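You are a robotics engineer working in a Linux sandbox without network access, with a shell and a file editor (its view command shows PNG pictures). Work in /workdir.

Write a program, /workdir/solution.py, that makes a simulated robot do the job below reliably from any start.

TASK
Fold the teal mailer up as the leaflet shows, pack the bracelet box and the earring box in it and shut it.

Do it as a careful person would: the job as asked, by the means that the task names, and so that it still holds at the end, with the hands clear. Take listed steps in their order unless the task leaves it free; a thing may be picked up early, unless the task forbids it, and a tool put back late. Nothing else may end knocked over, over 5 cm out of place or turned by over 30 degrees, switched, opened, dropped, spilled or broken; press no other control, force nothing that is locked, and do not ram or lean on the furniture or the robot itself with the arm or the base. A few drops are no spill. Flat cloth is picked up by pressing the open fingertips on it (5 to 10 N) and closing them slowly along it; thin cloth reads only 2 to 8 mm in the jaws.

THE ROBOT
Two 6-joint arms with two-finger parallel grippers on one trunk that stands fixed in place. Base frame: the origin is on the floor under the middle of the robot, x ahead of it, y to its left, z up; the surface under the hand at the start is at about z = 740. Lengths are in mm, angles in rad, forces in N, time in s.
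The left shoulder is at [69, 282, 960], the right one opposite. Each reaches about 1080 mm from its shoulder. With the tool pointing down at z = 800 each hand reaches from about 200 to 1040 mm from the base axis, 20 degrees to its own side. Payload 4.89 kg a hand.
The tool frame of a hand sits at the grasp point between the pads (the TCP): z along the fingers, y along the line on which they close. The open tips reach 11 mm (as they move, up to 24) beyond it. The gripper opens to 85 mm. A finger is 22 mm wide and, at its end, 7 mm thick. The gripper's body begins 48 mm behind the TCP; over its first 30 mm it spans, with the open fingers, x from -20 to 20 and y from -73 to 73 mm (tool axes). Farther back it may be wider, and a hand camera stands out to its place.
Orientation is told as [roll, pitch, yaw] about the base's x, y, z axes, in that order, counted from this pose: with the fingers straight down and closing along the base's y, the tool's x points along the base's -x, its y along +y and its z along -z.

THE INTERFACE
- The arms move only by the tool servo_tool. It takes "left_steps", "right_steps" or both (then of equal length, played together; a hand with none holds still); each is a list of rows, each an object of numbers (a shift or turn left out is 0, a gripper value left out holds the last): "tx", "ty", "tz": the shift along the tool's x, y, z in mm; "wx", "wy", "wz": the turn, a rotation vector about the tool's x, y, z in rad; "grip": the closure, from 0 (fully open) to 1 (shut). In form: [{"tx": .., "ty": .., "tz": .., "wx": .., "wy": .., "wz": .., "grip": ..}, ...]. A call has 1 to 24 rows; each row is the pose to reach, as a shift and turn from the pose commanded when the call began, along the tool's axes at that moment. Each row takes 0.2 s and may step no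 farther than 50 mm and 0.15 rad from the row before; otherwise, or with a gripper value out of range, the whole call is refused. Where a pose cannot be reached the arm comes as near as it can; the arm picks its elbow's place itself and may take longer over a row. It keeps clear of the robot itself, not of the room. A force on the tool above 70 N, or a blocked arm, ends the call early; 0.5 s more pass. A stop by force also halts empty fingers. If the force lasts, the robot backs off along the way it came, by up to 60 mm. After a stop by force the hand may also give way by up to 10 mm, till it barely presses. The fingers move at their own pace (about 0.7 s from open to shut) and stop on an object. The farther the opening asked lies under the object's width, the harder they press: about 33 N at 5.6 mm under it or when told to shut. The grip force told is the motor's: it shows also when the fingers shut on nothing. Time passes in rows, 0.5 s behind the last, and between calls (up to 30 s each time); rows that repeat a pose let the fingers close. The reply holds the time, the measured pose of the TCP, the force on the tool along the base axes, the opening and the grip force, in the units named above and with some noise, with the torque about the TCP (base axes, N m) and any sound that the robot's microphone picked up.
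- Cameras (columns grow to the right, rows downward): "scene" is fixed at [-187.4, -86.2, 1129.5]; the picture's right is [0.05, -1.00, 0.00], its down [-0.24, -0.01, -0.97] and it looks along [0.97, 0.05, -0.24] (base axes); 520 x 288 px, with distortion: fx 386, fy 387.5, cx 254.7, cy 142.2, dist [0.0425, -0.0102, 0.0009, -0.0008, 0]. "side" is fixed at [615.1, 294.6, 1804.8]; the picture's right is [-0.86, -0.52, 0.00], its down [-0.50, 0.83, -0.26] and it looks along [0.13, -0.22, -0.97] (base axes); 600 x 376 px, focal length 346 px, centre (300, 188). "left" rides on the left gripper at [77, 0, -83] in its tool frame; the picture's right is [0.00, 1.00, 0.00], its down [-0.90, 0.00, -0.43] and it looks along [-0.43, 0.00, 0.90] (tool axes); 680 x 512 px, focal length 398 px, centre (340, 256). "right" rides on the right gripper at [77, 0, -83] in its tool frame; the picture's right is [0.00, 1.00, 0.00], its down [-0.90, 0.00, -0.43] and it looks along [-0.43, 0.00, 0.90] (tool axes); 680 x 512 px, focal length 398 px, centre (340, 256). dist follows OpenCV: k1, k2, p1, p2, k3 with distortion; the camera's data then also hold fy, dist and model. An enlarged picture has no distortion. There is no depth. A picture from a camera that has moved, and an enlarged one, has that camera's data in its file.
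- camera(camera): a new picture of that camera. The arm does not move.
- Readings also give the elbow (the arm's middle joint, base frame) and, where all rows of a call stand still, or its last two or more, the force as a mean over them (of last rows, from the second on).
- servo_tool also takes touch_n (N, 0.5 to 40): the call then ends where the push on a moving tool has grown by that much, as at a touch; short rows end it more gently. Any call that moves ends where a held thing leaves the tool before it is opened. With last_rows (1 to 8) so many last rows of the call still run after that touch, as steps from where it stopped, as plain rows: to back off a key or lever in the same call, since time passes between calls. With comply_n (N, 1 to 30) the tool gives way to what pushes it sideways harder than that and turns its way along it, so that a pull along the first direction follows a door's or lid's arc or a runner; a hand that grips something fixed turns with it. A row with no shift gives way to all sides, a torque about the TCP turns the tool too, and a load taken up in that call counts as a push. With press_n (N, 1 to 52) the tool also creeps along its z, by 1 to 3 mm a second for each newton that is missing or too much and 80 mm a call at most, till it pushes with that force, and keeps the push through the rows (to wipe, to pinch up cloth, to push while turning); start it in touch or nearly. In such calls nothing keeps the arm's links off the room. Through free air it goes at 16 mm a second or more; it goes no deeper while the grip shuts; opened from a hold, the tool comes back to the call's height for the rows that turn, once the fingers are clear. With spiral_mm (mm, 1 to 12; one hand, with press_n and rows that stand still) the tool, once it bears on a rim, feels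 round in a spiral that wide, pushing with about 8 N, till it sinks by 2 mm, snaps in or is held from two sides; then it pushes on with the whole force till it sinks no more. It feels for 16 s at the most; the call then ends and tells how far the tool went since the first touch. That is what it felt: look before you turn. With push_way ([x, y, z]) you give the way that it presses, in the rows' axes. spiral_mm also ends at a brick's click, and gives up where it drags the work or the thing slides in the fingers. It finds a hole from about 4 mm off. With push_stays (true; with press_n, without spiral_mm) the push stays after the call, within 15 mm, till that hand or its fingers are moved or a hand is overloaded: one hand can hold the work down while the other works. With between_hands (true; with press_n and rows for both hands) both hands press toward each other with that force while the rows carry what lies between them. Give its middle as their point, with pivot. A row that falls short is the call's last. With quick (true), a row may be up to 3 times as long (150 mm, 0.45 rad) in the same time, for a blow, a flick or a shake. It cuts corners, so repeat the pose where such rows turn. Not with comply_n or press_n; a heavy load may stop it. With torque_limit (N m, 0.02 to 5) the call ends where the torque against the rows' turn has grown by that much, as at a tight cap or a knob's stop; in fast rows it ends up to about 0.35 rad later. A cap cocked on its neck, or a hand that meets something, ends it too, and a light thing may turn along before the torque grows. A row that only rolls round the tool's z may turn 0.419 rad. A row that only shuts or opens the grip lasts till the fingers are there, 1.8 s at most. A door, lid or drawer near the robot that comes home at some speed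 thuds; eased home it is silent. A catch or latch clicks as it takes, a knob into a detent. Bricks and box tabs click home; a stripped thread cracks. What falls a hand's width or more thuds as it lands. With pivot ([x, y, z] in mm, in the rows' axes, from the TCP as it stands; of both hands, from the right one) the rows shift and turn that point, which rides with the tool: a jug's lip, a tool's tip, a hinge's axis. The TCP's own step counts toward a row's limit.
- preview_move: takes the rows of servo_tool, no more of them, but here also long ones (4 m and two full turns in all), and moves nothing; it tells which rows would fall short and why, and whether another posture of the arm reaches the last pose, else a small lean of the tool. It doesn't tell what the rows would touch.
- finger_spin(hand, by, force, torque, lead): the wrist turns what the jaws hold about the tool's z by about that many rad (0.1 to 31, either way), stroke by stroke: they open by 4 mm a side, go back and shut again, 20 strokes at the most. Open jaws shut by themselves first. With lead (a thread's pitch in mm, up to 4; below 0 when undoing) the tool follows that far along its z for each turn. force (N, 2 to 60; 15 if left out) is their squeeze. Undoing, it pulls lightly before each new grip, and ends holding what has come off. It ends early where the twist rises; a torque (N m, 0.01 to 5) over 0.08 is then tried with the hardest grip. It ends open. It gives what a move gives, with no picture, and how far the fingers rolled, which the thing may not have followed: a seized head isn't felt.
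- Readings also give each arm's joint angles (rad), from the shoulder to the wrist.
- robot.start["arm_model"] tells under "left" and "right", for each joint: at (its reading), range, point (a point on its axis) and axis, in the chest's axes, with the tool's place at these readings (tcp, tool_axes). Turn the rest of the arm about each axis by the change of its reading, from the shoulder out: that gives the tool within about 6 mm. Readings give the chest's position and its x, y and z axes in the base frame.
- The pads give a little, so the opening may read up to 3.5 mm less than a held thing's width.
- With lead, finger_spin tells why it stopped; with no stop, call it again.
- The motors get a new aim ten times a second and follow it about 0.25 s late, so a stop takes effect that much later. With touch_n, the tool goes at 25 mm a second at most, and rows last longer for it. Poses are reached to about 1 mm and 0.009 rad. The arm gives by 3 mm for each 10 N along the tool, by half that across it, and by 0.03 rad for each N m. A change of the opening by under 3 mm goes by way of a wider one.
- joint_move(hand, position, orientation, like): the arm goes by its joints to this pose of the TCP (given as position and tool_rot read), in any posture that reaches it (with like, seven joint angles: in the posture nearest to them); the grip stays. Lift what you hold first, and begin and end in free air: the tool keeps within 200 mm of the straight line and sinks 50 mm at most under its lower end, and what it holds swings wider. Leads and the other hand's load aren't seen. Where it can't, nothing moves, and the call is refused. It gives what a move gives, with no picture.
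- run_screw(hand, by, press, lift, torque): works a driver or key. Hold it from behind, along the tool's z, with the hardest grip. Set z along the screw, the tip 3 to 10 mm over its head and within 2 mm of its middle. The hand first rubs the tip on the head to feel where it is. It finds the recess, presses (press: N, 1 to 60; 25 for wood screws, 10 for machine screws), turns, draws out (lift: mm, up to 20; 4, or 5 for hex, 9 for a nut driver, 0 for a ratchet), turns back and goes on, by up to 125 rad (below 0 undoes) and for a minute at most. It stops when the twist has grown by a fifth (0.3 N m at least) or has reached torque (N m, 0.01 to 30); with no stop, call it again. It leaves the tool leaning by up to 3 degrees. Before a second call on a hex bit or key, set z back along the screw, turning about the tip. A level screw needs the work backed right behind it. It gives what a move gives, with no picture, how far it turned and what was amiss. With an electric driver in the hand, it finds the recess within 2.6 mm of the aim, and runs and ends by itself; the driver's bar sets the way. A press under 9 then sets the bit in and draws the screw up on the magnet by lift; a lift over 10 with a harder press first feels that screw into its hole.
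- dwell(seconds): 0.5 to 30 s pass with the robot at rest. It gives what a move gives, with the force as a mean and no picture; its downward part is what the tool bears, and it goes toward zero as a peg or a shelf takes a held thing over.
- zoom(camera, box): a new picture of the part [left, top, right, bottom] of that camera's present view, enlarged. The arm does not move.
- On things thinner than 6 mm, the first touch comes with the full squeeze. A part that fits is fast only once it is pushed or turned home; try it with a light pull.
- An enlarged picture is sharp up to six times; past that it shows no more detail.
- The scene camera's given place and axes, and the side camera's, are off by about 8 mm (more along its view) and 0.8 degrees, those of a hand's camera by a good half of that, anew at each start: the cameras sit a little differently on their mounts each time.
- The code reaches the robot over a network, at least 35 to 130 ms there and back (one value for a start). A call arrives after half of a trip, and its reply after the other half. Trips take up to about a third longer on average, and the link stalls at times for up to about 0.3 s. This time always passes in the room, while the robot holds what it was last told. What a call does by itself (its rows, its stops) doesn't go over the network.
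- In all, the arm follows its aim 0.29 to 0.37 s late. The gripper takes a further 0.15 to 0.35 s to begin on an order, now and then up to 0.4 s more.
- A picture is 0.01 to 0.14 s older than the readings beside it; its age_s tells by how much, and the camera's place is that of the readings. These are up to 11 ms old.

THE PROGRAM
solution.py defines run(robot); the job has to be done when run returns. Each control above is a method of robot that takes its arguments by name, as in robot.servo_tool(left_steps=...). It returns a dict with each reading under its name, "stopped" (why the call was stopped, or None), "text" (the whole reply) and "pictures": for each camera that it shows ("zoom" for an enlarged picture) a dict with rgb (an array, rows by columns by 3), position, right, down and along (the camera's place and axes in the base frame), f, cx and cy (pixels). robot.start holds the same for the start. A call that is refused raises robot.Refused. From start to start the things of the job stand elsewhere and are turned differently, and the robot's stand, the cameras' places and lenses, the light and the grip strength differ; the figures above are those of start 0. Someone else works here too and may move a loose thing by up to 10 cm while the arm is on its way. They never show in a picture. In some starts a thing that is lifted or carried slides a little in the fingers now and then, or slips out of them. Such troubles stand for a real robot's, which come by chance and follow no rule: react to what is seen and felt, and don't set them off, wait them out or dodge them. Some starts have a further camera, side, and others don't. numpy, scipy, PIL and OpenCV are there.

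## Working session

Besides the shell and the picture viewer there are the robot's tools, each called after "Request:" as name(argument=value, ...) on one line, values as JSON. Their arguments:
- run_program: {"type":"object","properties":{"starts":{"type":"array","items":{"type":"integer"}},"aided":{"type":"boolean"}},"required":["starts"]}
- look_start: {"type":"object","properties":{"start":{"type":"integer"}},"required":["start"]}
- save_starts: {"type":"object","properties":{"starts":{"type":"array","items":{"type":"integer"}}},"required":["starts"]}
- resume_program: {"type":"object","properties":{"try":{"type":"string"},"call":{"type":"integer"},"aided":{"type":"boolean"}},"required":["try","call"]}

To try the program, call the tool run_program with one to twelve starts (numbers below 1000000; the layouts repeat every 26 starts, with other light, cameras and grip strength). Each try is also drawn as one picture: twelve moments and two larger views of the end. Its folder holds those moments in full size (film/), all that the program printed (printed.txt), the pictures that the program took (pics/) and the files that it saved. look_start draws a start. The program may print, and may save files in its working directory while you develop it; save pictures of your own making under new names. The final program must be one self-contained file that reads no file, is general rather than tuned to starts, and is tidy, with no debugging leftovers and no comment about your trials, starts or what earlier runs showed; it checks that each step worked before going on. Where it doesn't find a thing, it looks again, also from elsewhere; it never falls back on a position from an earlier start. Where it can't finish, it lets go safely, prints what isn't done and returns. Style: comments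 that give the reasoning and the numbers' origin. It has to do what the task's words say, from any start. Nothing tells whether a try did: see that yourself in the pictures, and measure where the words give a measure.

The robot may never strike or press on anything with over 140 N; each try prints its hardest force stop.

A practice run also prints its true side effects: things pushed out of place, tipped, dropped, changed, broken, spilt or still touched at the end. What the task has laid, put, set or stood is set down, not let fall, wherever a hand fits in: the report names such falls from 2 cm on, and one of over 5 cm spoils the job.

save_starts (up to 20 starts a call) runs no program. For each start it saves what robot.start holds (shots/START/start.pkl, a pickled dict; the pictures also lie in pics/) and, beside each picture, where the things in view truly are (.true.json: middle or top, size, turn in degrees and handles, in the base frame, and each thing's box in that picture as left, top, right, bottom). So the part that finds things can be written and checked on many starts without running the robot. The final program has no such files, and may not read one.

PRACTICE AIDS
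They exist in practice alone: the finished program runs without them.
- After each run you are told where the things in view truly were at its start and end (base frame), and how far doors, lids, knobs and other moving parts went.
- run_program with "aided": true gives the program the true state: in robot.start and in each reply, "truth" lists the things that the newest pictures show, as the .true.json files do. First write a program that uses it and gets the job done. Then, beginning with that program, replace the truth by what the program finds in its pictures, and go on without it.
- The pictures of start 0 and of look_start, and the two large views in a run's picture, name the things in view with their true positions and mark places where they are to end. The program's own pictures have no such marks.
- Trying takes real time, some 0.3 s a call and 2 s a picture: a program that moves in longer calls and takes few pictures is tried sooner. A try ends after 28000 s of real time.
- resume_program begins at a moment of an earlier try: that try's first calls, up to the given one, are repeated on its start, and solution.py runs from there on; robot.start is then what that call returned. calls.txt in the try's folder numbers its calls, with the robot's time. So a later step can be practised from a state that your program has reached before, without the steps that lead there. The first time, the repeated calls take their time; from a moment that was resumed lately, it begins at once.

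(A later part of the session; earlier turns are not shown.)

```bash
cd /workdir; ls; ls runs | tail -15; for s in 11 42 45 46; do echo == $s; tail -n 25 runs/031_start$s/log.txt | cut -c1-220; tail -n 8 runs/031_start$s/printed.txt | cut -c1-250; done
```

```text
dev
pics
runs
shots
solution.py
src
start0
029_start36
029_start38
030_start11
031_start11
031_start33
031_start35
031_start36
031_start38
031_start39
031_start41
031_start42
031_start43
031_start44
031_start45
031_start46
== 11
[163] travel 341.2s/786 L(-207.5,257.5,169.3)w85.0 r47N | 
   item brac err(0.0,1.0,-0.5)
[165] travel 344.3s/795 L(-207.5,257.5,169.3)w85.0 r46N | 
   item brac err(0.0,1.0,-0.5)
[167] travel 347.4s/807 L(-207.5,257.5,169.3)w85.0 r47N | 
   item brac err(0.0,1.0,-0.5)
[169] travel 350.6s/820 L(-207.5,257.5,169.3)w85.0 r46N | 
   item brac err(0.0,1.0,-0.5)
[171] travel 353.9s/832 L(-207.5,257.5,169.3)w85.0 r46N | 
   item brac err(0.0,1.0,-0.5)
[173] travel 357.2s/843 L(-207.5,257.5,169.2)w85.0 r47N | 
   item brac err(0.0,1.0,-0.5)
[175] travel 360.9s/855 L(-207.5,257.5,169.2)w85.0 r46N | 
   item brac err(0.0,1.0,-0.5)
[177] travel 364.5s/868 L(-207.5,257.5,169.2)w85.0 r45N | 
   item brac err(0.0,1.0,-0.5)
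[179] travel 368.0s/880 L(-207.5,257.5,169.2)w85.0 r47N | 
   item brac err(0.0,1.0,-0.5)
[181] travel 371.7s/893 L(-207.5,257.5,169.2)w85.0 r47N | 
   item brac err(0.0,1.0,-0.5)
[183] travel 375.4s/906 L(-207.5,257.5,169.2)w85.0 r46N | 
   item brac err(0.0,1.0,-0.5)
[185] travel 379.1s/918 L(-207.5,257.5,169.2)w85.0 r46N | 
   item brac err(0.0,1.0,-0.5)
EXC Failed('the bracelet box could not be put in the mailer') ['<lambda>:1797', 'stow_bracelet:1664', 'put:1653']
== 42
--- stage 0
[1] rise 1.5s/2 L(-371.0,20.6,344.8)w85.1 R(71.8,-29.9,345.7)w84.9 | 
[2] hover 4.1s/5 L(-205.9,-61.9,343.8) R(193.8,-57.1,344.5) | 
[5] hover 7.2s/12 L(-205.5,-60.6,345.5) R(193.8,-58.0,344.7) | 
[8] hover 10.9s/18 L(-205.6,-61.3,345.2) R(193.9,-57.9,344.8) | 
site [ 0.7 -0.7  0. ] 355.91014285874434 [795.  80.] [ 810. -415.]
EXC Failed('there is no room on the desk where both arms reach the mailer') ['s0:1794', 'place:1322', 'work_place:1279']
== 45
--- stage 0
[1] rise 1.3s/4 L(152.6,-257.5,344.3)w85.2 R(-61.1,238.3,345.0)w85.2 | 
[2] hover 4.0s/6 L(159.9,-110.6,344.8) R(53.5,274.6,344.1) | 
[5] hover 7.3s/13 L(160.2,-110.7,344.3) R(52.5,274.8,345.4) | 
[8] hover 11.2s/20 L(160.5,-110.8,344.1) R(52.9,273.9,345.2) | 
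[11] hover 17.8s/30 L(62.0,-340.8,344.5) R(-34.3,47.3,346.3) | 
[14] hover 21.0s/37 L(63.3,-341.5,344.5) R(-34.2,46.9,344.7) | 
[17] hover 24.9s/43 L(63.1,-341.8,345.1) R(-33.7,46.9,344.7) | 
[20] hover 30.9s/54 L(209.0,107.5,345.5) R(44.9,510.2,345.4) | 
[23] hover 34.2s/60 L(208.8,107.0,344.6) R(44.3,511.0,344.5) | 
[26] hover 38.0s/67 L(209.3,107.7,344.6) R(44.0,511.0,345.2) | 
EXC Failed("the desk's edge was not found") ['s0:1794', 'survey:738', '__init__:793', 'find_edge:838']
== 46
[212] look 438.5s/1065 L(-117.4,-67.1,182.1) R(127.4,-60.1,183.1) | teal(593,-114,741,-96,0) 
   look 0.98 moved 3.2 err(0.7,0.6,0.9) Rt=83/94 Ri=98/86
--- stage 11
[215] hold 442.0s/1074 L(-75.6,-19.7,55.2) | teal(592,-109,741,-97,0) brac(626,-105,752,-96,0) earr(570,-96,752,-96,0) Lt=93 Li=87 B=85 
[216] bear 443.1s/1076 L(-66.8,-22.5,34.8) | teal(591,-103,741,-98,0) brac(625,-101,752,-98,0) earr(570,-91,752,-97,0) 
[217] bear 444.2s/1079 L(-66.0,-21.8,33.3)F(0,3,36) | Lt=94 
[218] bear 445.3s/1081 L(-66.0,-21.6,33.2)F(-4,-1,44) | 
   look 0.99 moved 17.2 err(-0.0,0.6,-0.3) Lt=83/94 Li=98/86 Rt=83/94 Ri=98/86
[220] look 448.2s/1088 L(-120.8,-63.7,181.1) R(122.6,-63.1,182.3) | earr(568,-91,752,-97,0) 
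   look 0.95 moved 4.4 err(1.2,-0.2,0.7) Lt=83/93 Li=98/86 Rt=83/94 Ri=98/86
[223] hold 451.9s/1097 L(-75.0,-20.3,55.8) | teal(589,-98,741,-99,0) brac(623,-96,752,-98,0) earr(567,-85,752,-98,0) 
[224] bear 453.1s/1099 L(-68.1,-23.2,37.8) | teal(588,-92,741,-100,0) brac(622,-92,752,-100,0) earr(567,-81,752,-99,0) 
[225] bear 454.2s/1102 L(-66.7,-23.3,33.3)F(0,-2,34) | earr(567,-79,752,-99,0) 
[226] bear 455.3s/1105 L(-66.3,-23.0,33.0)F(-6,0,47) | 
   look 0.97 moved 19.6 err(-0.2,-0.7,-0.7) Lt=83/95 Li=98/86 Rt=83/94 Ri=98/86
[228] look 458.2s/1112 L(-124.1,-61.7,181.6) R(119.9,-64.4,181.0) | teal(585,-93,741,-100,0) brac(619,-92,752,-100,0) earr(564,-81,752,-99,0) 
   look 0.96 moved 5.3 err(0.4,-0.4,0.0) Lt=84/93 Li=98/86 Rt=83/94 Ri=98/86
[231] hold 461.7s/1119 L(-74.6,-19.7,54.6) | teal(584,-86,741,-102,0) brac(619,-88,752,-101,0) earr(563,-75,752,-100,0) 
[232] bear 462.8s/1121 L(-67.7,-23.4,35.4)F(0,0,-2) | teal(583,-81,741,-103,0) brac(618,-84,752,-102,0) earr(563,-71,752,-102,0) 
[233] bear 463.9s/1124 L(-66.7,-22.8,33.2)F(-3,2,37) | 
[234] bear 465.0s/1127 L(-66.7,-22.7,33.1)F(-2,0,44) | 
   look 0.99 moved 18.9 err(-1.0,-0.2,-0.2) Lt=84/94 Li=98/86 Rt=83/94 Ri=98/86
[236] look 467.9s/1134 L(-124.1,-64.2,181.4) R(122.7,-63.1,181.4) | teal(581,-81,741,-103,0) brac(615,-84,752,-102,0) earr(560,-71,752,-102,0) 
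   look 0.98 moved 4.3 err(0.8,-0.2,0.5) Lt=84/93 Li=98/86 Rt=83/94 Ri=98/86
EXC Failed('the mailer would not lie still') ['<lambda>:1795', 'until_folded:970', 'wing:1159', 'hold_wall:964', 'hold:957']
```

```bash
cd /workdir; wc -l src/*; cat src/a_geometry.py src/b_motion.py
```

```text
  226 src/a_geometry.py
  218 src/b_motion.py
  231 src/c_vision.py
   93 src/d_seeing.py
   99 src/d_site.py
  343 src/e_fold.py
  132 src/f_place.py
  334 src/g_pack.py
   20 src/h_run.py
 1696 total
import re

import cv2
import numpy as np
from scipy import ndimage
from scipy.optimize import least_squares
from scipy.spatial.transform import Rotation

# ----------------------------------------------------------------------------
# Poses. Lengths are in mm and angles in degrees; a pose is a 4 x 4 matrix.
# ----------------------------------------------------------------------------
X, Y, Z = np.eye(3)
HANDS = ('left', 'right')
SIDE = {'left': -1, 'right': 1}             # sign of the mailer's x on that hand's side
OTHER = {'left': 'right', 'right': 'left'}


class Failed(Exception):
    """A step did not work; the text says which."""


def unit(v):
    v = np.asarray(v, float)
    return v / np.linalg.norm(v, axis=-1, keepdims=True)


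def sin(degrees):
    return np.sin(np.radians(degrees))


def cos(degrees):
    return np.cos(np.radians(degrees))


def wrap(degrees, period=360):
    return (degrees + period / 2) % period - period / 2


def turn(axis, degrees):
    x, y, z = unit(axis)
    K = np.array([[0, -z, y], [z, 0, -x], [-y, x, 0]])
    return np.eye(3) + sin(degrees) * K + (1 - cos(degrees)) * K @ K


def pose(R=np.eye(3), p=(0, 0, 0)):
    T = np.eye(4)
    T[:3, :3], T[:3, 3] = R, p
    return T


def inverse(T):
    return pose(T[:3, :3].T, -T[:3, :3].T @ T[:3, 3])


def apply(T, points):
    return np.asarray(points, float) @ T[:3, :3].T + T[:3, 3]


def shifted(T, by):
    return pose(T[:3, :3], T[:3, 3] + by)


def swing(point, axis, degrees):
    """The motion that turns about the line through a point."""
    R = turn(axis, degrees)
    return pose(R, point - R @ point)


def flat_pose(x, y, yaw, z=0.0):
    return pose(turn(Z, yaw), (x, y, z))


def yaw_of(T):
    return np.degrees(np.arctan2(T[1, 0], T[0, 0]))


def rotvec(R):
    return Rotation.from_matrix(R).as_rotvec()


def blend(A, B, part):
    """The pose that part of the way from A to B."""
    R = Rotation.from_rotvec(part * rotvec(A[:3, :3].T @ B[:3, :3])).as_matrix()
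    return pose(A[:3, :3] @ R, A[:3, 3] + part * (B[:3, 3] - A[:3, 3]))


def steps(start, end, longest):
    """Even steps from start (left out) to end."""
    count = max(1, int(np.ceil(abs(end - start) / longest)))
    return np.linspace(start, end, count + 1)[1:]


# ----------------------------------------------------------------------------
# The mailer. Its frame lies on the desk under the middle of its floor, with x
# to the right, y toward the lid and z up. The outlines are the die-cut's,
# measured on the flat blank. Creases lie in the middle of the 3 mm card; each
# is at 0 when flat and at 90 in the shut box.
# ----------------------------------------------------------------------------
CARD = 3.0
MID = CARD / 2
HALF_X, HALF_Y = 98.2, 61.5                 # creases round the floor
EAR_X, TOP_X, INNER_X, EDGE_X = 94.8, 161.2, 168.1, 228.0
FRONT_Y, LID_Y, TUCK_Y, END_Y = -124.0, 124.5, 244.1, 300.0
WING_X = 87.0
RIM = TOP_X - HALF_X + CARD                 # height of the finished side walls


def both_sides(right_half):
    return right_half + [(-x, y) for x, y in right_half[::-1]]


def die_cut():
    """name: (parent, point on the crease, axis that folds it inward, outline)."""
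    panels = {
        'floor': (None, (0, 0), X, both_sides([(HALF_X, -HALF_Y), (HALF_X, HALF_Y)])),
        'front wall': ('floor', (0, -HALF_Y), -X, both_sides([(EAR_X, FRONT_Y), (EAR_X, -HALF_Y)])),
        'back wall': ('floor', (0, HALF_Y), X, both_sides([(EAR_X, HALF_Y), (EAR_X, LID_Y)])),
        'lid': ('back wall', (0, LID_Y), X, both_sides([(WING_X, LID_Y), (WING_X, TUCK_Y)])),
        'tuck flap': ('lid', (0, TUCK_Y), X, both_sides(
            [(82, TUCK_Y), (82, 280), (79.3, 290), (72, 297.3), (62, END_Y)])),
    }
    ear = [(EAR_X, 65.2), (148, 65.2), (151.9, 69), (151.9, 105.6), (127.5, 120), (EAR_X, 122.5)]
    wing = [(WING_X, 127.2), (96.6, 129.3), (105.2, 133.8), (113.4, 140), (122, 149.6),
            (130.9, 162), (140.3, 177.8), (140.3, 218.7), (WING_X, 237.2)]
    for side, s in SIDE.items():
        for name, parent, outline in (
                ('front ear', 'front wall', [(x, -y) for x, y in ear[::-1]]),
                ('back ear', 'back wall', ear),
                ('lid wing', 'lid', wing),
                ('outer wall', 'floor',
                 [(HALF_X, -62.2), (TOP_X, -62.2), (TOP_X, 62.2), (HALF_X, 62.2)]),
                ('wall top', side + ' outer wall',
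                 [(TOP_X, -58.7), (INNER_X, -58.7), (INNER_X, 58.7), (TOP_X, 58.7)]),
                ('inner wall', side + ' wall top',
                 [(INNER_X, -58.7), (EDGE_X, -55.7), (EDGE_X, 55.7), (INNER_X, 58.7)])):
            panels[f'{side} {name}'] = (parent, (s * outline[0][0], 0), -s * Y,
                                        [(s * x, y) for x, y in outline[::s]])
    return {name: (parent, np.r_[point, MID], axis, np.array([(x, y, MID) for x, y in outline]))
            for name, (parent, point, axis, outline) in panels.items()}


PANELS = die_cut()
BLANK = [outline for *_, outline in PANELS.values()]


def fold(angles):
    """For each panel, the motion from its place in the flat blank to its folded place."""
    placed = {None: np.eye(4)}
    for name, (parent, point, axis, _) in PANELS.items():
        angle = angles.get(name, 0)
        placed[name] = placed[parent] @ swing(point, axis, angle) if angle else placed[parent]
    return placed


# ----------------------------------------------------------------------------
# The arms: a turning base, two links and three wrist joints. They keep the
# posture they start in (elbow up), so the joints follow in closed form.
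# ----------------------------------------------------------------------------
class Arm:
    RADII = np.array([25, 45, 42, 32, 55, 55, 58, 45, 45, 50, 60])

    def __init__(self, model, chest):
        points, axes = np.array(model['point']) + chest, np.array(model['axis'])
        across = axes[1]

        def in_plane(v):
            return np.linalg.norm(v - across * (v @ across))

        self.base = points[0]
        self.upper, self.fore = in_plane(points[3] - points[1]), in_plane(points[4] - points[3])
        self.knuckle = abs((points[6] - points[5]) @ axes[5])
        self.aside = (points[6] - points[0]) @ across
        self.tool = abs((np.array(model['tcp']) + chest - points[5]) @ axes[6])
        self.ranges = np.degrees(model['range'])

    def solve(self, T):
        """The posture for a stack of tool poses: a dict of arrays."""
        along = T[..., :3, 2]
        wrist = T[..., :3, 3] - self.tool * along
        d = wrist - self.base
        far = np.maximum(np.hypot(d[..., 0], d[..., 1]), abs(self.aside) + 1)
        heading = np.arctan2(d[..., 1], d[..., 0]) - np.arcsin(self.aside / far)
        out = np.stack([np.cos(heading), np.sin(heading), 0 * heading], -1)
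        across = np.cross(Z, out)
        link = np.cross(along, across)
        upright = np.linalg.norm(link, axis=-1)        # 0 where two wrist axes fall in line
        link /= np.maximum(upright, 1e-6)[..., None]
        end = d - self.knuckle * link
        u, v = (end * out).sum(-1), end[..., 2]
        span = np.hypot(u, v)
        rise = np.arctan2(v, u) + np.arccos(np.clip(
            (span ** 2 + self.upper ** 2 - self.fore ** 2) / (2 * span * self.upper), -1, 1))
        camera_side = -T[..., :3, 0]
        roll = np.arctan2((np.cross(link, camera_side) * along).sum(-1), (link * camera_side).sum(-1))
        return {'slack': self.upper + self.fore - span, 'span': span, 'far': far, 'upright': upright,
                'roll': np.degrees(roll), 'wrist': wrist, 'link': link, 'across': across,
                'elbow': self.base + self.upper * (np.cos(rise)[..., None] * out
                                                   + np.sin(rise)[..., None] * Z)}

    def balls(self, T):
        """Centres of balls that enclose the hand, the wrist and the forearm."""
        q = self.solve(T)
        knuckle = q['wrist'] - self.knuckle * q['link']
        joint = knuckle - self.aside * q['across']
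        hand = [T[..., :3, :3] @ p + T[..., :3, 3] for p in (-15 * Z, -80 * Z, -160 * Z, 80 * X - 96 * Z)]
        return np.stack(hand + [q['wrist'], knuckle]
                        + [joint + (q['elbow'] - joint) * k / 4 for k in range(5)], -2)

    def margin(self, T):
        """How far tool poses are from what the arm cannot do; a degree counts as 2 mm."""
        q = self.solve(T)
        return np.min([q['slack'], q['span'] - 160, 2 * (self.ranges[-1, 1] - np.abs(q['roll'])),
                       200 * (q['upright'] - 0.3)], 0)

    def give(self, T):
        """How far the fingertips yield to a force, as a matrix in mm/N. The data sheet
        gives the tool's part; the joints' parts (rad per kN m) come from pressing on a desk."""
        q, along = self.solve(T), T[:3, 2]
        joints = ((0.36, Z, self.base), (0.33, q['across'], self.base), (0.1, q['across'], q['elbow']),
                  (1.4, q['across'], q['wrist'] - self.knuckle * q['link']),
                  (0.2, q['link'], q['wrist']))
        give = 0.24 * np.eye(3) + 0.08 * np.outer(along, along)
        for soft, axis, point in joints:
            lever = np.cross(axis, apply(T, 24 * Z) - point) / 1000
            give += soft * np.outer(lever, lever)
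        return give


# ----------------------------------------------------------------------------
# Moving the hands. A "spot" tells where a hand is in seven numbers: the point
# between its fingertips, how far its wrist leans toward +x and toward +y, the
# bearing of its camera, and its opening. Paths run straight in these numbers,
# so a wrist never rolls the wrong way round.
# ----------------------------------------------------------------------------
DESK = 740.0
PAD_WIDE, PAD_THICK, FULL_OPEN = 22.0, 7.5, 85.0
FAST, EASY, SLOW = 45, 20, 9                # mm a row, which lasts 0.2 s
ROW_TURN, CALL_ROWS = 0.14, 24              # just inside servo_tool's limits


def finger_length(opening):
    """The tips swing out from 11 to 24 mm past the TCP on links 57.5 mm long."""
    return np.sqrt(57.5 ** 2 - (opening / 2 - 5.6) ** 2) - 33.1


def spot(tip, lean=(0, 0), camera=-90, opening=0):
    return np.r_[tip, lean, camera, opening].astype(float)


def moved(s, by=(0, 0, 0), opening=None):
    return np.r_[s[:3] + by, s[3:6], s[6] if opening is None else opening]


def at_height(s, z):
    return moved(s, (0, 0, z - s[2]))


def tool_axes(lean, camera):
    leaning = Rotation.from_rotvec(np.radians([-lean[1], lean[0], 0])).as_matrix()
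    return leaning @ turn(Z, camera) @ np.diag([1.0, -1.0, -1.0])


def tool_pose(s):
    R = tool_axes(s[3:5], s[5])
    return pose(R, s[:3] - R[:, 2] * finger_length(s[6]))


def carried(frame, s):
    """A spot given in a level frame, told in that frame's parent."""
    return np.r_[apply(frame, s[:3]), frame[:2, :2] @ s[3:5], s[5] + yaw_of(frame), s[6]]


def touching(point, normal, lean=(0, 0), camera=-90):
    """The spot where the shut fingertips rest on a surface with this normal."""
    R = tool_axes(lean, camera)
    gap = PAD_WIDE / 2 * abs(R[:, 0] @ normal) + PAD_THICK * abs(R[:, 1] @ normal)
    return spot(point + gap * np.asarray(normal), lean, camera)


class Hands:
    """Plays paths of spots, and keeps track of the pose that the robot was last told."""

    def __init__(self, robot):
        self.robot, self.reading = robot, robot.start
        chest = np.array(robot.start['chest position'])
        self.arms = {h: Arm(robot.start['arm_model'][h], chest) for h in HANDS}
        self.told = {h: self.measured(h) for h in HANDS}
        self.opening = {h: min(FULL_OPEN, self.width(h)) for h in HANDS}
        self.guessed = set()
        self.heard = ''

    def measured(self, hand):
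        R = Rotation.from_euler('xyz', self.reading[hand + '_tool_rot']).as_matrix()
        return pose(R @ np.diag([-1.0, 1.0, -1.0]), self.reading[hand + '_position'])

    def force(self, hand):
        return np.array(self.reading.get(hand + '_mean force', self.reading[hand + '_ft_force']))

    def width(self, hand):
        return self.reading[hand + '_grip_width']

    def tip(self, hand, frame):
        """Where the fingertips really are."""
        return apply(inverse(frame) @ self.measured(hand), Z * finger_length(self.width(hand)))

    def spot(self, hand, frame=np.eye(4)):
        """The spot that the hand was last sent to."""
        T, opening = self.told[hand], self.opening[hand]
        up = -T[:3, 2]
        lean = np.degrees(up[:2] / np.sinc(np.arccos(min(1.0, up[2])) / np.pi))
        side = tool_axes(lean, 0).T @ T[:3, 0]
        camera = np.degrees(np.arctan2(-side[1], side[0]))
        return carried(inverse(frame), spot(apply(T, Z * finger_length(opening)), lean, camera, opening))

    def unwound(self, hand, s):
        """The same spot, with the camera's bearing counted so that no path crosses the wrist's
        end stop. That lies where the camera points away from the arm's base."""
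        across = self.arms[hand].solve(tool_pose(s))['across']
        middle = np.degrees(np.arctan2(-across[0], across[1])) - 180
        return np.r_[s[:5], middle + wrap(s[5] - middle), s[6]]

    def rows(self, hand, goal, pace):
        """The fewest (pose, opening) that lead on to a spot."""
        start, goal, count = self.unwound(hand, self.spot(hand)), self.unwound(hand, goal), 1
        while True:
            spots = np.linspace(start, goal, count + 1)
            poses = np.array([tool_pose(s) for s in spots])
            turns = rotvec(poses[:-1, :3, :3].transpose(0, 2, 1) @ poses[1:, :3, :3])
            over = max(np.linalg.norm(np.diff(poses[:, :3, 3], axis=0), axis=1).max() / pace,
                       np.linalg.norm(turns, axis=1).max() / ROW_TURN,
                       np.radians(abs(goal[5] - start[5])) / count / ROW_TURN)
            if over <= 1:
                return list(zip(poses[1:], spots[1:, 6]))
            count = int(count * over) + 1

    def go(self, frame, paths, pace=FAST, rest=0, carrying=False, ease=0):
        """Plays a list of spots for one hand or both; True if what is carried was lost.

        A spot may come as (spot, pace); a bare number is an opening that the hand waits for.
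        rest adds rows that stand still at the end.
        A hand that gets a jolt goes on higher by ease.
        """
        rows = {}
        for hand, path in paths.items():
            told, opening, rows[hand] = self.told[hand], self.opening[hand], []
            for item in path:
                s, own_pace = item if isinstance(item, tuple) else (item, pace)
                rows[hand] += self.rows(hand, carried(frame, s), own_pace) if np.ndim(s) else [(self.told[hand], s)]
                self.told[hand], self.opening[hand] = rows[hand][-1]
            self.told[hand], self.opening[hand] = told, opening
        done, stops = 0, []
        while done < (count := max(map(len, rows.values())) + rest):
            part, before = range(done, min(count, done + CALL_ROWS)), dict(self.told)
            stopped = self.call({h: [r[min(k, len(r) - 1)] for k in part] for h, r in rows.items()})
            done = part.stop
            if not stopped:
                continue
            slipped = 'left the tool' in stopped
            if slipped and carrying:
                return True
            stops.append(np.ravel([self.measured(h)[:3, 3] for h in HANDS]))
            blocked = not slipped and (np.linalg.norm(stops - stops[-1], axis=1) < 6).sum() > 2
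            if blocked or len(stops) > 10:
                raise Failed(f'a move was {stopped}')
            # A jolt ends a call, and so does card that slides between the fingers. That
            # resets the aims of both hands, so both go slowly back to their paths.
            row = re.search(r'row (\d+)', stopped)
            reached = part.start + max(0, int(row[1]) - 1) if row else done
            for h in HANDS:
                r = rows.get(h, [(before[h], self.opening[h])])
                higher = ease / len(stops) ** 2 * (f'{h} hand' in stopped) * Z
                rows[h] = [(shifted(T, higher), opening) for T, opening in r[min(reached, len(r) - 1):]]
            way = max(np.linalg.norm((rows[h][0][0] - self.told[h])[:3, 3]) for h in HANDS)
            for h in HANDS:
                rows[h][:0] = [(blend(self.told[h], rows[h][0][0], k), self.opening[h])
                               for k in steps(0, 1, 6 / max(way, 18))]
            done = 0
        return False

    def call(self, rows, **arguments):
        for hand, part in rows.items():
            arguments[hand + '_steps'] = []
            for k, (T, opening) in enumerate(part):
                D = inverse(self.told[hand]) @ T
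                row = dict(zip(('tx', 'ty', 'tz', 'wx', 'wy', 'wz'),
                               map(float, np.r_[D[:3, 3], rotvec(D[:3, :3])])))
                # A change under 3 mm would go by way of a wider opening, so they are saved up.
                change = abs(opening - self.opening[hand])
                ahead = max([abs(o - opening) for _, o in part[k:k + 4]])
                if change > 0.1 and ahead < 0.1 or min(change, ahead) > 6:
                    row['grip'] = float(np.clip(1 - opening / FULL_OPEN, 0, 1))
                    self.opening[hand] = opening
                arguments[hand + '_steps'].append(row)
        self.reading = self.robot.servo_tool(**arguments)
        text, stopped = self.reading['text'], self.reading['stopped']
        self.heard += text
        short = 'short by' in text or 'out of reach' in text
        for hand, part in rows.items():
            self.told[hand] = part[-1][0]
            if stopped and any('grip' in row for row in arguments[hand + '_steps']):
                self.opening[hand] = np.clip(self.width(hand), 0, FULL_OPEN)
        self.guessed.update(HANDS if stopped else rows if short else ())
        for hand in list(self.guessed):
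            # The robot has changed its aim by itself: it lies where the hand would be unloaded.
            T, F = self.measured(hand), self.force(hand)
            if np.linalg.norm(F) < 2:
                self.guessed.remove(hand)
                self.told[hand] = T
            elif stopped or short:
                self.told[hand] = shifted(T, -self.arms[hand].give(T) @ F)
        if short and any(np.linalg.norm((self.told[h] - part[-1][0])[:3, 3]) > 6 for h, part in rows.items()):
            raise Failed('a hand could not get to where it was needed')
        return stopped

    def rise(self, height):
        low = {hand: [at_height(self.spot(hand), height)] for hand in HANDS if self.spot(hand)[2] < height - 1}
        if low:
            self.go(np.eye(4), low)

    def feel_down(self, hand, lowest=0, force=3):
        """Lowers a hand toward a height over the desk; True if it touched something before."""
        rows = self.rows(hand, at_height(self.spot(hand), DESK + lowest), EASY)
        return bool(self.call({hand: rows}, touch_n=force))

    def let_go(self):
        """Sets down a box that is still held, and takes both hands off the work."""
        for hand in HANDS:
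            if self.width(hand) > max(20, self.opening[hand] + 3):
                self.feel_down(hand)
            here = self.spot(hand)
            opened = moved(here, opening=min(FULL_OPEN, self.width(hand) + 10))
            unloaded = at_height(opened, self.tip(hand, np.eye(4))[2] + 2)
            self.go(np.eye(4), {hand: [unloaded, unloaded, moved(unloaded, 100 * Z)]}, EASY)

    def loaded(self, frame, hand, s, push):
        """The spot to aim for, so that fingertips which are stopped at s push with a force."""
        R = frame[:3, :3]
        return moved(s, R.T @ self.arms[hand].give(tool_pose(carried(frame, s))) @ R @ push)

    def apart(self, poses):
        """The gap between the two arms, for a stack of tool poses of each."""
        left, right = (self.arms[hand].balls(poses[hand]) for hand in HANDS)
        gaps = np.linalg.norm(left[..., None, :] - right[..., None, :, :], axis=-1)
        return (gaps - Arm.RADII - Arm.RADII[:, None]).min((-1, -2))
```

```bash
cd /workdir; cat src/d_seeing.py src/d_site.py src/f_place.py src/h_run.py
```

```text
# ----------------------------------------------------------------------------
# Keeping track of the mailer.
# ----------------------------------------------------------------------------
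SURVEY_HEIGHT = 345         # the fingertips pass over the leaflet, which is 265 tall
FINGERS = [(0.40, 0.56), (0.60, 0.56), (0.63, 0.73), (0.72, 0.75), (1, 1),
           (0, 1), (0.28, 0.75), (0.37, 0.73)]      # the shut fingers in a hand's picture


class Eyes:
    def __init__(self, robot, hands):
        self.robot, self.hands = robot, hands
        self.errors = {hand: np.zeros(8) for hand in HANDS}
        self.mailer, self.angles, self.views = None, {}, []

    def view(self, hand):
        view = View(self.robot.camera(camera=hand)['pictures'][hand], hand, self.errors[hand])
        if self.hands.width(hand) < 2:
            cv2.fillPoly(view.rgb, [np.int32(np.multiply(FINGERS, view.rgb.shape[1::-1]))], 0)
        return view

    def hover(self, middle, height, bearing, lean):
        """Brings both hands high over a point of the desk; at bearing 0 they look ahead."""
        paths = {}
        for hand, arm in self.hands.arms.items():
            tip = middle + (-120, -200 * SIDE[hand], height)
            out = (tip - arm.base) * (1, 1, 0)
            tip += unit(out) * np.clip(np.linalg.norm(out), 450, 800) - out
            paths[hand] = [spot(tip, (-lean, 0), SIDE[hand] * bearing - 180)]
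        self.hands.go(np.eye(4), paths, rest=1)

    def look_round(self, middle):
        """Each hand looks outward, ahead and inward."""
        views = []
        for bearing, lean in ((-60, 0), (10, 24), (110, 0)):
            self.hover(middle, SURVEY_HEIGHT, bearing, lean)
            views += [self.view(hand) for hand in HANDS]
        return views

    def survey(self):
        """Finds the blank and the things round it. The blank's known outline also tells
        how the cameras really sit on the hands."""
        blank, teal = search_blank([View(p) for p in self.robot.start['pictures'].values()])
        self.hands.rise(DESK + SURVEY_HEIGHT)
        for elsewhere in (0, -300, 300, 0):
            middle = apply(blank, MIDDLE) if teal > 0.2 else np.array([650, elsewhere, DESK])
            views = self.look_round(middle)
            blank, teal = search_blank(views)
            if np.linalg.norm(apply(blank, MIDDLE) - middle) < 80:
                errors = dict(self.errors)
                blank, _, fits = fit_outline(views, blank, {}, (30, 20, 10, 5, 3, 3), errors)
                if fits > 0.8:
                    break
        else:
            raise Failed('the flat mailer was not found')
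        self.mailer, self.errors = blank, errors
        for elsewhere in ((150, 200, 0), (-100, -200, 0)):
            try:
                return Site(views, blank)
            except Failed:
                views += self.look_round(middle + elsewhere)
        return Site(views, blank)

    def expect(self, angles):
        self.angles.update(angles)

    def look(self, hands=HANDS):
        """Measures the mailer anew. The result is how far its floor's corners have moved,
        or infinity if it was not recognised."""
        self.views, before = [self.view(hand) for hand in hands], self.mailer
        fits = [fit_outline(self.views, before, self.angles, (16, 10, 6, 4, 3))]
        if fits[0][2] < 0.65:
            others = guesses(self.views, before, self.angles) if self.angles else [search_blank(self.views)[0]]
            fits += [fit_outline(self.views, T, self.angles, (30, 20, 16, 10, 6, 4, 3)) for T in others]
        mailer, angles, self.fits = max(fits, key=lambda fit: fit[2])
        if self.fits < 0.4:
            return np.inf
        self.mailer, self.angles = mailer, angles
        return np.linalg.norm(apply(mailer, BLANK[0]) - apply(before, BLANK[0]), axis=1).max()

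    def find_again(self):
        for height, bearing in ((290, 45), (SURVEY_HEIGHT, 0), (SURVEY_HEIGHT, 90)):
            self.hands.rise(DESK + height)
            self.hover(apply(self.mailer, MIDDLE), height, bearing, 0)
            if np.isfinite(self.look()):
                return
        raise Failed('the mailer was lost from sight')

    def stands(self, crease):
        """Whether the last pictures show this crease folded, whatever was expected."""
        self.angles[crease] = scan_crease(self.views, self.mailer, self.angles, crease)
        return self.angles[crease] > 70


# ----------------------------------------------------------------------------
# The work place: the desk's front edge and what stands on the desk.
# ----------------------------------------------------------------------------
TRAY_FLOOR, TRAY_X, TRAY_Y = 4.0, 62.5, 107.5
LEAFLET_X, LEAFLET_TALL, LEAFLET_SLOPE = 210.0, 305.0, 60.0
RIM_POINTS = np.concatenate([edge_points(outline, 20)[0] for outline in BLANK] + BLANK)
MIDDLE = np.array([0, 55.0, 0])             # the blank sweeps least when it turns about here


class Site:
    def __init__(self, views, blank):
        layers, weights = [], []
        for view in views:
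            clear = ndimage.binary_closing(view.rgb.any(-1), iterations=2) * 1.0
            pixels = view.pixels(MAP)
            layers.append(view.at(pixels, cv2.blur(view.rgb, (3, 3))))
            weights.append(ndimage.distance_transform_edt(view.at(pixels, clear) > 0.99))
        # The pictures differ in brightness, so each fades out toward its border.
        self.seen = sum(weights) > 0
        self.rgb = sum(w[..., None] * rgb for w, rgb in zip(weights, layers)) / (sum(weights)[..., None] + 1e-6)
        self.middle = apply(blank, MIDDLE)
        self.covered = ndimage.binary_dilation(drawn(BLANK, blank, MAP), iterations=2)
        self.inward, self.edge = self.find_edge(blank)
        self.on_desk = self.seen & ~self.covered & (self.inside(MAP) > 10)
        self.leaflet = self.find_leaflet()
        self.tray = self.find_tray()
        green, blue, _ = tints(self.rgb)
        things = ndimage.binary_opening(self.on_desk & (blue > 0) & (green < 0), iterations=2) * 1.0
        things += drawn([rectangle(-TRAY_X, TRAY_X, -TRAY_Y, TRAY_Y)], self.tray, MAP)
        things += drawn([rectangle(-LEAFLET_X, LEAFLET_X, 0, 200)], self.leaflet, MAP)
        self.free = CELL * (ndimage.distance_transform_edt(things == 0) - ndimage.distance_transform_edt(things))

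    def inside(self, points):
        """How far points lie inside the desk's front edge."""
        return points @ self.inward - self.edge

    def room(self, points):
        """How far points lie from the things on the desk."""
        cells = (points - MAP[0, 0])[..., :2] / CELL
        return ndimage.map_coordinates(self.free, np.moveaxis(cells, -1, 0), order=1, mode='nearest')

    def off_leaflet(self, balls):
        """The gap between an arm's balls and the sloping leaflet."""
        p = apply(inverse(self.leaflet @ pose(turn(X, LEAFLET_SLOPE))), balls)
        nearest = p.clip((-LEAFLET_X, 0, 0), (LEAFLET_X, LEAFLET_TALL, 0))
        return (np.linalg.norm(p - nearest, axis=-1) - Arm.RADII).min(-1)

    def behind_leaflet(self, point):
        x, y, _ = apply(inverse(self.leaflet), point)
        return abs(x) < LEAFLET_X and y > 0

    def find_edge(self, blank):
        """The longest straight step from dark floor to bright wood on the robot's side of the blank."""
        green, blue, _ = tints(self.rgb)
        wooden = ndimage.binary_erosion((green + blue < -0.25) & (self.rgb[..., 0] > 50), iterations=2)
        level = np.where(wooden, np.log(self.rgb[..., 0] + 6), np.nan)
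        corners, best = apply(blank, RIM_POINTS), (0,)
        for bearing in np.arange(-80, 80, 0.5):
            inward = turn(Z, bearing) @ X
            depths = (corners @ inward).min() + np.arange(-300, 60, CELL)
            lines = (self.middle + (depths - self.middle @ inward)[:, None, None] * inward
                     + np.arange(-400, 400, 10)[:, None] * np.cross(Z, inward))
            cells = np.moveaxis((lines - MAP[0, 0])[..., :2] / CELL, -1, 0)
            values = ndimage.map_coordinates(level, cells, order=1, cval=np.nan)
            score = np.nan_to_num(values[2:] - values[:-2]).clip(-0.2, 0.2).mean(1) / 0.2
            best = max(best, (score.max(), bearing, depths[1 + score.argmax()]))
        if best[0] < 0.35:
            raise Failed("the desk's edge was not found")
        return turn(Z, best[1]) @ X, best[2]

    def find_leaflet(self):
        """The middle of the leaflet's foot: white with teal drawings, and wood before it."""
        green, blue, _ = tints(self.rgb)
        wood = self.on_desk & (green + blue < -0.25)
        paper = self.on_desk * (0.5 + 1.5 * is_teal(self.rgb) - 4.5 * wood - 2.0 * (blue > 0.15))
        facing = np.degrees(np.arctan2(self.inward[1], self.inward[0])) - 90
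        leaflet, area = search(MAP, [(paper, [rectangle(-LEAFLET_X, LEAFLET_X, 0, 80)]),
                                     (2.0 * wood, [rectangle(-LEAFLET_X - 40, LEAFLET_X + 40, -30, 80)])],
                               facing + np.arange(-45, 46, 3))
        if area < 30000:                    # about half of what it scores in full view
            raise Failed('the leaflet was not found')
        return leaflet

    def find_tray(self):
        """The tray's rim is much darker than the wood round it."""
        level = np.log(self.rgb[..., 0] + 6)
        wood = ndimage.percentile_filter(level[::4, ::4], 75, 13).repeat(4, 0).repeat(4, 1)
        darker = wood[:len(MAP_X), :len(MAP_Y)] - level
        dark = self.on_desk * np.where(tints(self.rgb)[0] < -0.1, ((darker - 0.35) / 0.25).clip(-1, 1), -1)

        def grown(by):
            return [rectangle(-TRAY_X - by, TRAY_X + by, -TRAY_Y - by, TRAY_Y + by)]

        tray, area = search(MAP, [(-dark, grown(20)), (2 * dark, grown(0)), (-dark, grown(-30))], range(0, 180, 4))
        if area < 7000:                     # a third of its rim
            raise Failed('the tray was not found')
        return tray


# ----------------------------------------------------------------------------
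# Laying the blank where both arms can work on it, with its lid away from the
# robot. Pressed fingertips slip on the card, so it is caged instead: one hand
# stands in a notch of its outline and the other in a notch opposite.
# ----------------------------------------------------------------------------
# The outermost spots of the folding: where both arms get to these, they get to all.
OUTERMOST = {hand: [spot((s * 245, 0, 5), camera=OUTWARD[hand]), spot((s * 265, 0, 15), (s * 45, 0)),
                    spot((s * 200, 124, 14), (s * 45, 14)), spot((s * 143, -124, 14), (s * 45, -14)),
                    spot((s * 180, 100, 102), (s * 55, 5)), spot((s * 50, 60, 115), (s * 55, -16)),
                    spot((s * 85, 0, 60)), VANTAGE[hand]] for hand, s in SIDE.items()}
OUTERMOST['left'] += [spot((-35, 200, 120), (-22, -25), -150)]
OUTERMOST['right'] += [spot((25, END_Y + 17, 10)), spot((25, 75, 270), camera=0),
                       spot((5, 150, 270), camera=0), spot((25, 125, 170), (0, -55), 0)]
# Where shut fingertips fit into the notches on the right, and the way out of each.
NOTCHES = {'front': ((162.9, -69.7), (1, -1)), 'back': ((162.9, 69.7), (1, 1)),
           'lid': ((119.5, 128.9), (2.6, 0.8))}
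CAGES = [((s, a), (-s, b)) for s in (-1, 1) for a, b in (
    ('front', 'back'), ('back', 'front'), ('front', 'lid'), ('lid', 'front'), ('lid', 'lid'))]
ENOUGH = 35                 # mm of margin beyond which more is no better


def in_notch(side, end, camera, play):
    point, outward = np.multiply(NOTCHES[end], (side, 1))
    return spot(np.r_[point + play * outward, 0], camera=camera)


def level_poses(middles, yaws):
    """The poses of a blank whose MIDDLE lies at these places."""
    return np.array([flat_pose(*p[:2], yaw, DESK) @ pose(p=-MIDDLE) for p, yaw in zip(middles, yaws)])


def spread_out(poses, points):
    return np.asarray(points, float) @ poses[:, :3, :3].transpose(0, 2, 1) + poses[:, None, :3, 3]


def shortfall(margins):
    """A cost that grows steeply as margins get small."""
    return (np.clip(1 - np.array(margins) / ENOUGH, 0, None) ** 3).sum(0)


class Placer(Worker):
    def __init__(self, hands, eyes, site):
        super().__init__(hands, eyes)
        self.site = site

    def margins(self, poses):
        """The room to spare, in mm, for folding the blank at each pose."""
        site = self.site
        margins = [site.inside(spread_out(poses, np.r_[BLANK[0], [(-160, 0, 0)]])).min(1) - 5,
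                   site.room(spread_out(poses, RIM_POINTS)).min(1) + 5]
        for hand, arm in self.hands.arms.items():
            tools = poses[:, None] @ np.array([tool_pose(s) for s in OUTERMOST[hand]])
            margins += [arm.margin(tools).min(1) + 10, site.off_leaflet(arm.balls(tools)).min(1),
                        site.room(spread_out(poses, [s[:3] for s in OUTERMOST[hand] if s[2] < 30])).min(1) - 15]
        return np.array(margins)

    def work_place(self):
        middle, yaw = apply(self.eyes.mailer, MIDDLE), -90
        for pitch in (40, 8):
            grid = np.mgrid[-6:7, -6:7, -4:5].reshape(3, -1).T * pitch
            middles, yaws = middle + grid, yaw + grid[:, 2] / 5
            margins = self.margins(level_poses(middles, yaws))
            way = np.linalg.norm((middles - apply(self.eyes.mailer, MIDDLE))[:, :2], axis=1)
            best = np.argmin(shortfall(margins) + (way / 1000) ** 2 + ((yaws + 90) / 80) ** 2)
            middle, yaw = middles[best], yaws[best]
        if margins[:, best].min() < 0:
            raise Failed('there is no room on the desk where both arms reach the mailer')
        return middle, yaw

    def route(self, middle, yaw):
        """Poses on a bowed line to the work place, which keep the blank off the other things."""
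        start, first = apply(self.eyes.mailer, MIDDLE), yaw_of(self.eyes.mailer)
        part, routes = np.linspace(0, 1, 61), []
        for bow in np.mgrid[-120:121:20, -120:121:20, :1].reshape(3, -1).T:
            middles = start + np.outer(part, middle - start) + np.outer(sin(180 * part), bow)
            poses = level_poses(middles, first + wrap(yaw - first) * sin(90 * part) ** 2)
            margins = [self.site.room(spread_out(poses, RIM_POINTS)).min(1) * 2,
                       self.site.inside(spread_out(poses, BLANK[0])).min(1) - 20]
            routes.append((shortfall(margins).mean() + bow @ bow / 500 ** 2, poses))
        return min(routes, key=lambda route: route[0])[1]

    def best_cage(self, route):
        """The notches for the two hands that get farthest along a route, and how far."""
        ranked = []
        for notches in CAGES:
            cage = {hand: (*notch, 180 * round((40 * SIDE[hand] - 180 - yaw_of(route[0])
                                                - wrap(yaw_of(route[-1]) - yaw_of(route[0])) / 3) / 180))
                    for hand, notch in zip(HANDS, notches)}
            tools = {hand: route @ tool_pose(in_notch(*cage[hand], 7)) for hand in HANDS}
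            uncrossed = tools['left'][:, 1, 3] - tools['right'][:, 1, 3] + 80
            margins = [self.hands.apart(tools) - 40, uncrossed]
            for hand, arm in self.hands.arms.items():
                margins += [arm.margin(tools[hand]) - 18, self.site.inside(tools[hand][:, :3, 3]) - 10,
                            self.site.room(tools[hand][:, :3, 3]) - 12,
                            self.site.off_leaflet(arm.balls(tools[hand])) - 10]
            least = np.minimum.accumulate(np.min(margins, 0))
            count = (least > 0).sum()
            ranked.append(((count, -sum(end == 'lid' for _, end in notches), least[count - 1]), cage))
        (count, *_), cage = max(ranked, key=lambda entry: entry[0])
        if count < 4:
            raise Failed('the hands cannot get at the mailer to turn it')
        return cage, count

    def stand(self, cage, poses, play, height=-2.5, **options):
        paths = {hand: [carried(T, at_height(in_notch(*cage[hand], play), height)) for T in poses]
                 for hand in HANDS}
        self.hands.go(np.eye(4), paths, **options)

    def place(self):
        middle, yaw = self.work_place()
        wanted = min(ENOUGH, self.margins(level_poses([middle], [yaw])).min()) - 12
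        for _ in range(8):
            blank = self.eyes.mailer
            if self.margins(blank[None]).min() > wanted and abs(wrap(yaw_of(blank) - yaw)) < 5:
                return
            route = self.route(middle, yaw)
            cage, count = self.best_cage(route)
            self.stand(cage, [blank], 7, 110, rest=1)
            if self.eyes.look() < 10:
                self.stand(cage, [self.eyes.mailer], 7, 8)
                self.stand(cage, [self.eyes.mailer], 7, pace=4)
                self.stand(cage, [self.eyes.mailer], 1, pace=3)
                self.stand(cage, route[:count], 1, ease=3)
                self.eyes.mailer = route[count - 1]
                self.stand(cage, [self.eyes.mailer], 6, 1, pace=3)
                self.stand(cage, [self.eyes.mailer], 6, 60)
            self.eyes.hover(apply(self.eyes.mailer, MIDDLE), 250, 45, 0)
            if np.isinf(self.eyes.look()):
                self.eyes.find_again()
        raise Failed('the mailer could not be laid where both arms reach it')


def run(robot):
    hands = Hands(robot)
    eyes = Eyes(robot, hands)
    folder = Folder(hands, eyes)
    undone = ['folding the mailer', 'packing the two boxes', 'shutting the lid']
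    try:
        site = eyes.survey()
        Placer(hands, eyes, site).place()
        for step in (folder.fold_up, Packer(hands, eyes, site).pack, folder.shut_lid):
            step()
            undone.pop(0)
        print('The mailer is folded, packed and shut.')
    except (Failed, robot.Refused) as reason:
        print(f'Not done: {", ".join(undone)}; {reason}.')
        try:
            hands.let_go()
        except (Failed, robot.Refused) as reason:
            print(f'The hands may not be clear of the work; {reason}.')
```

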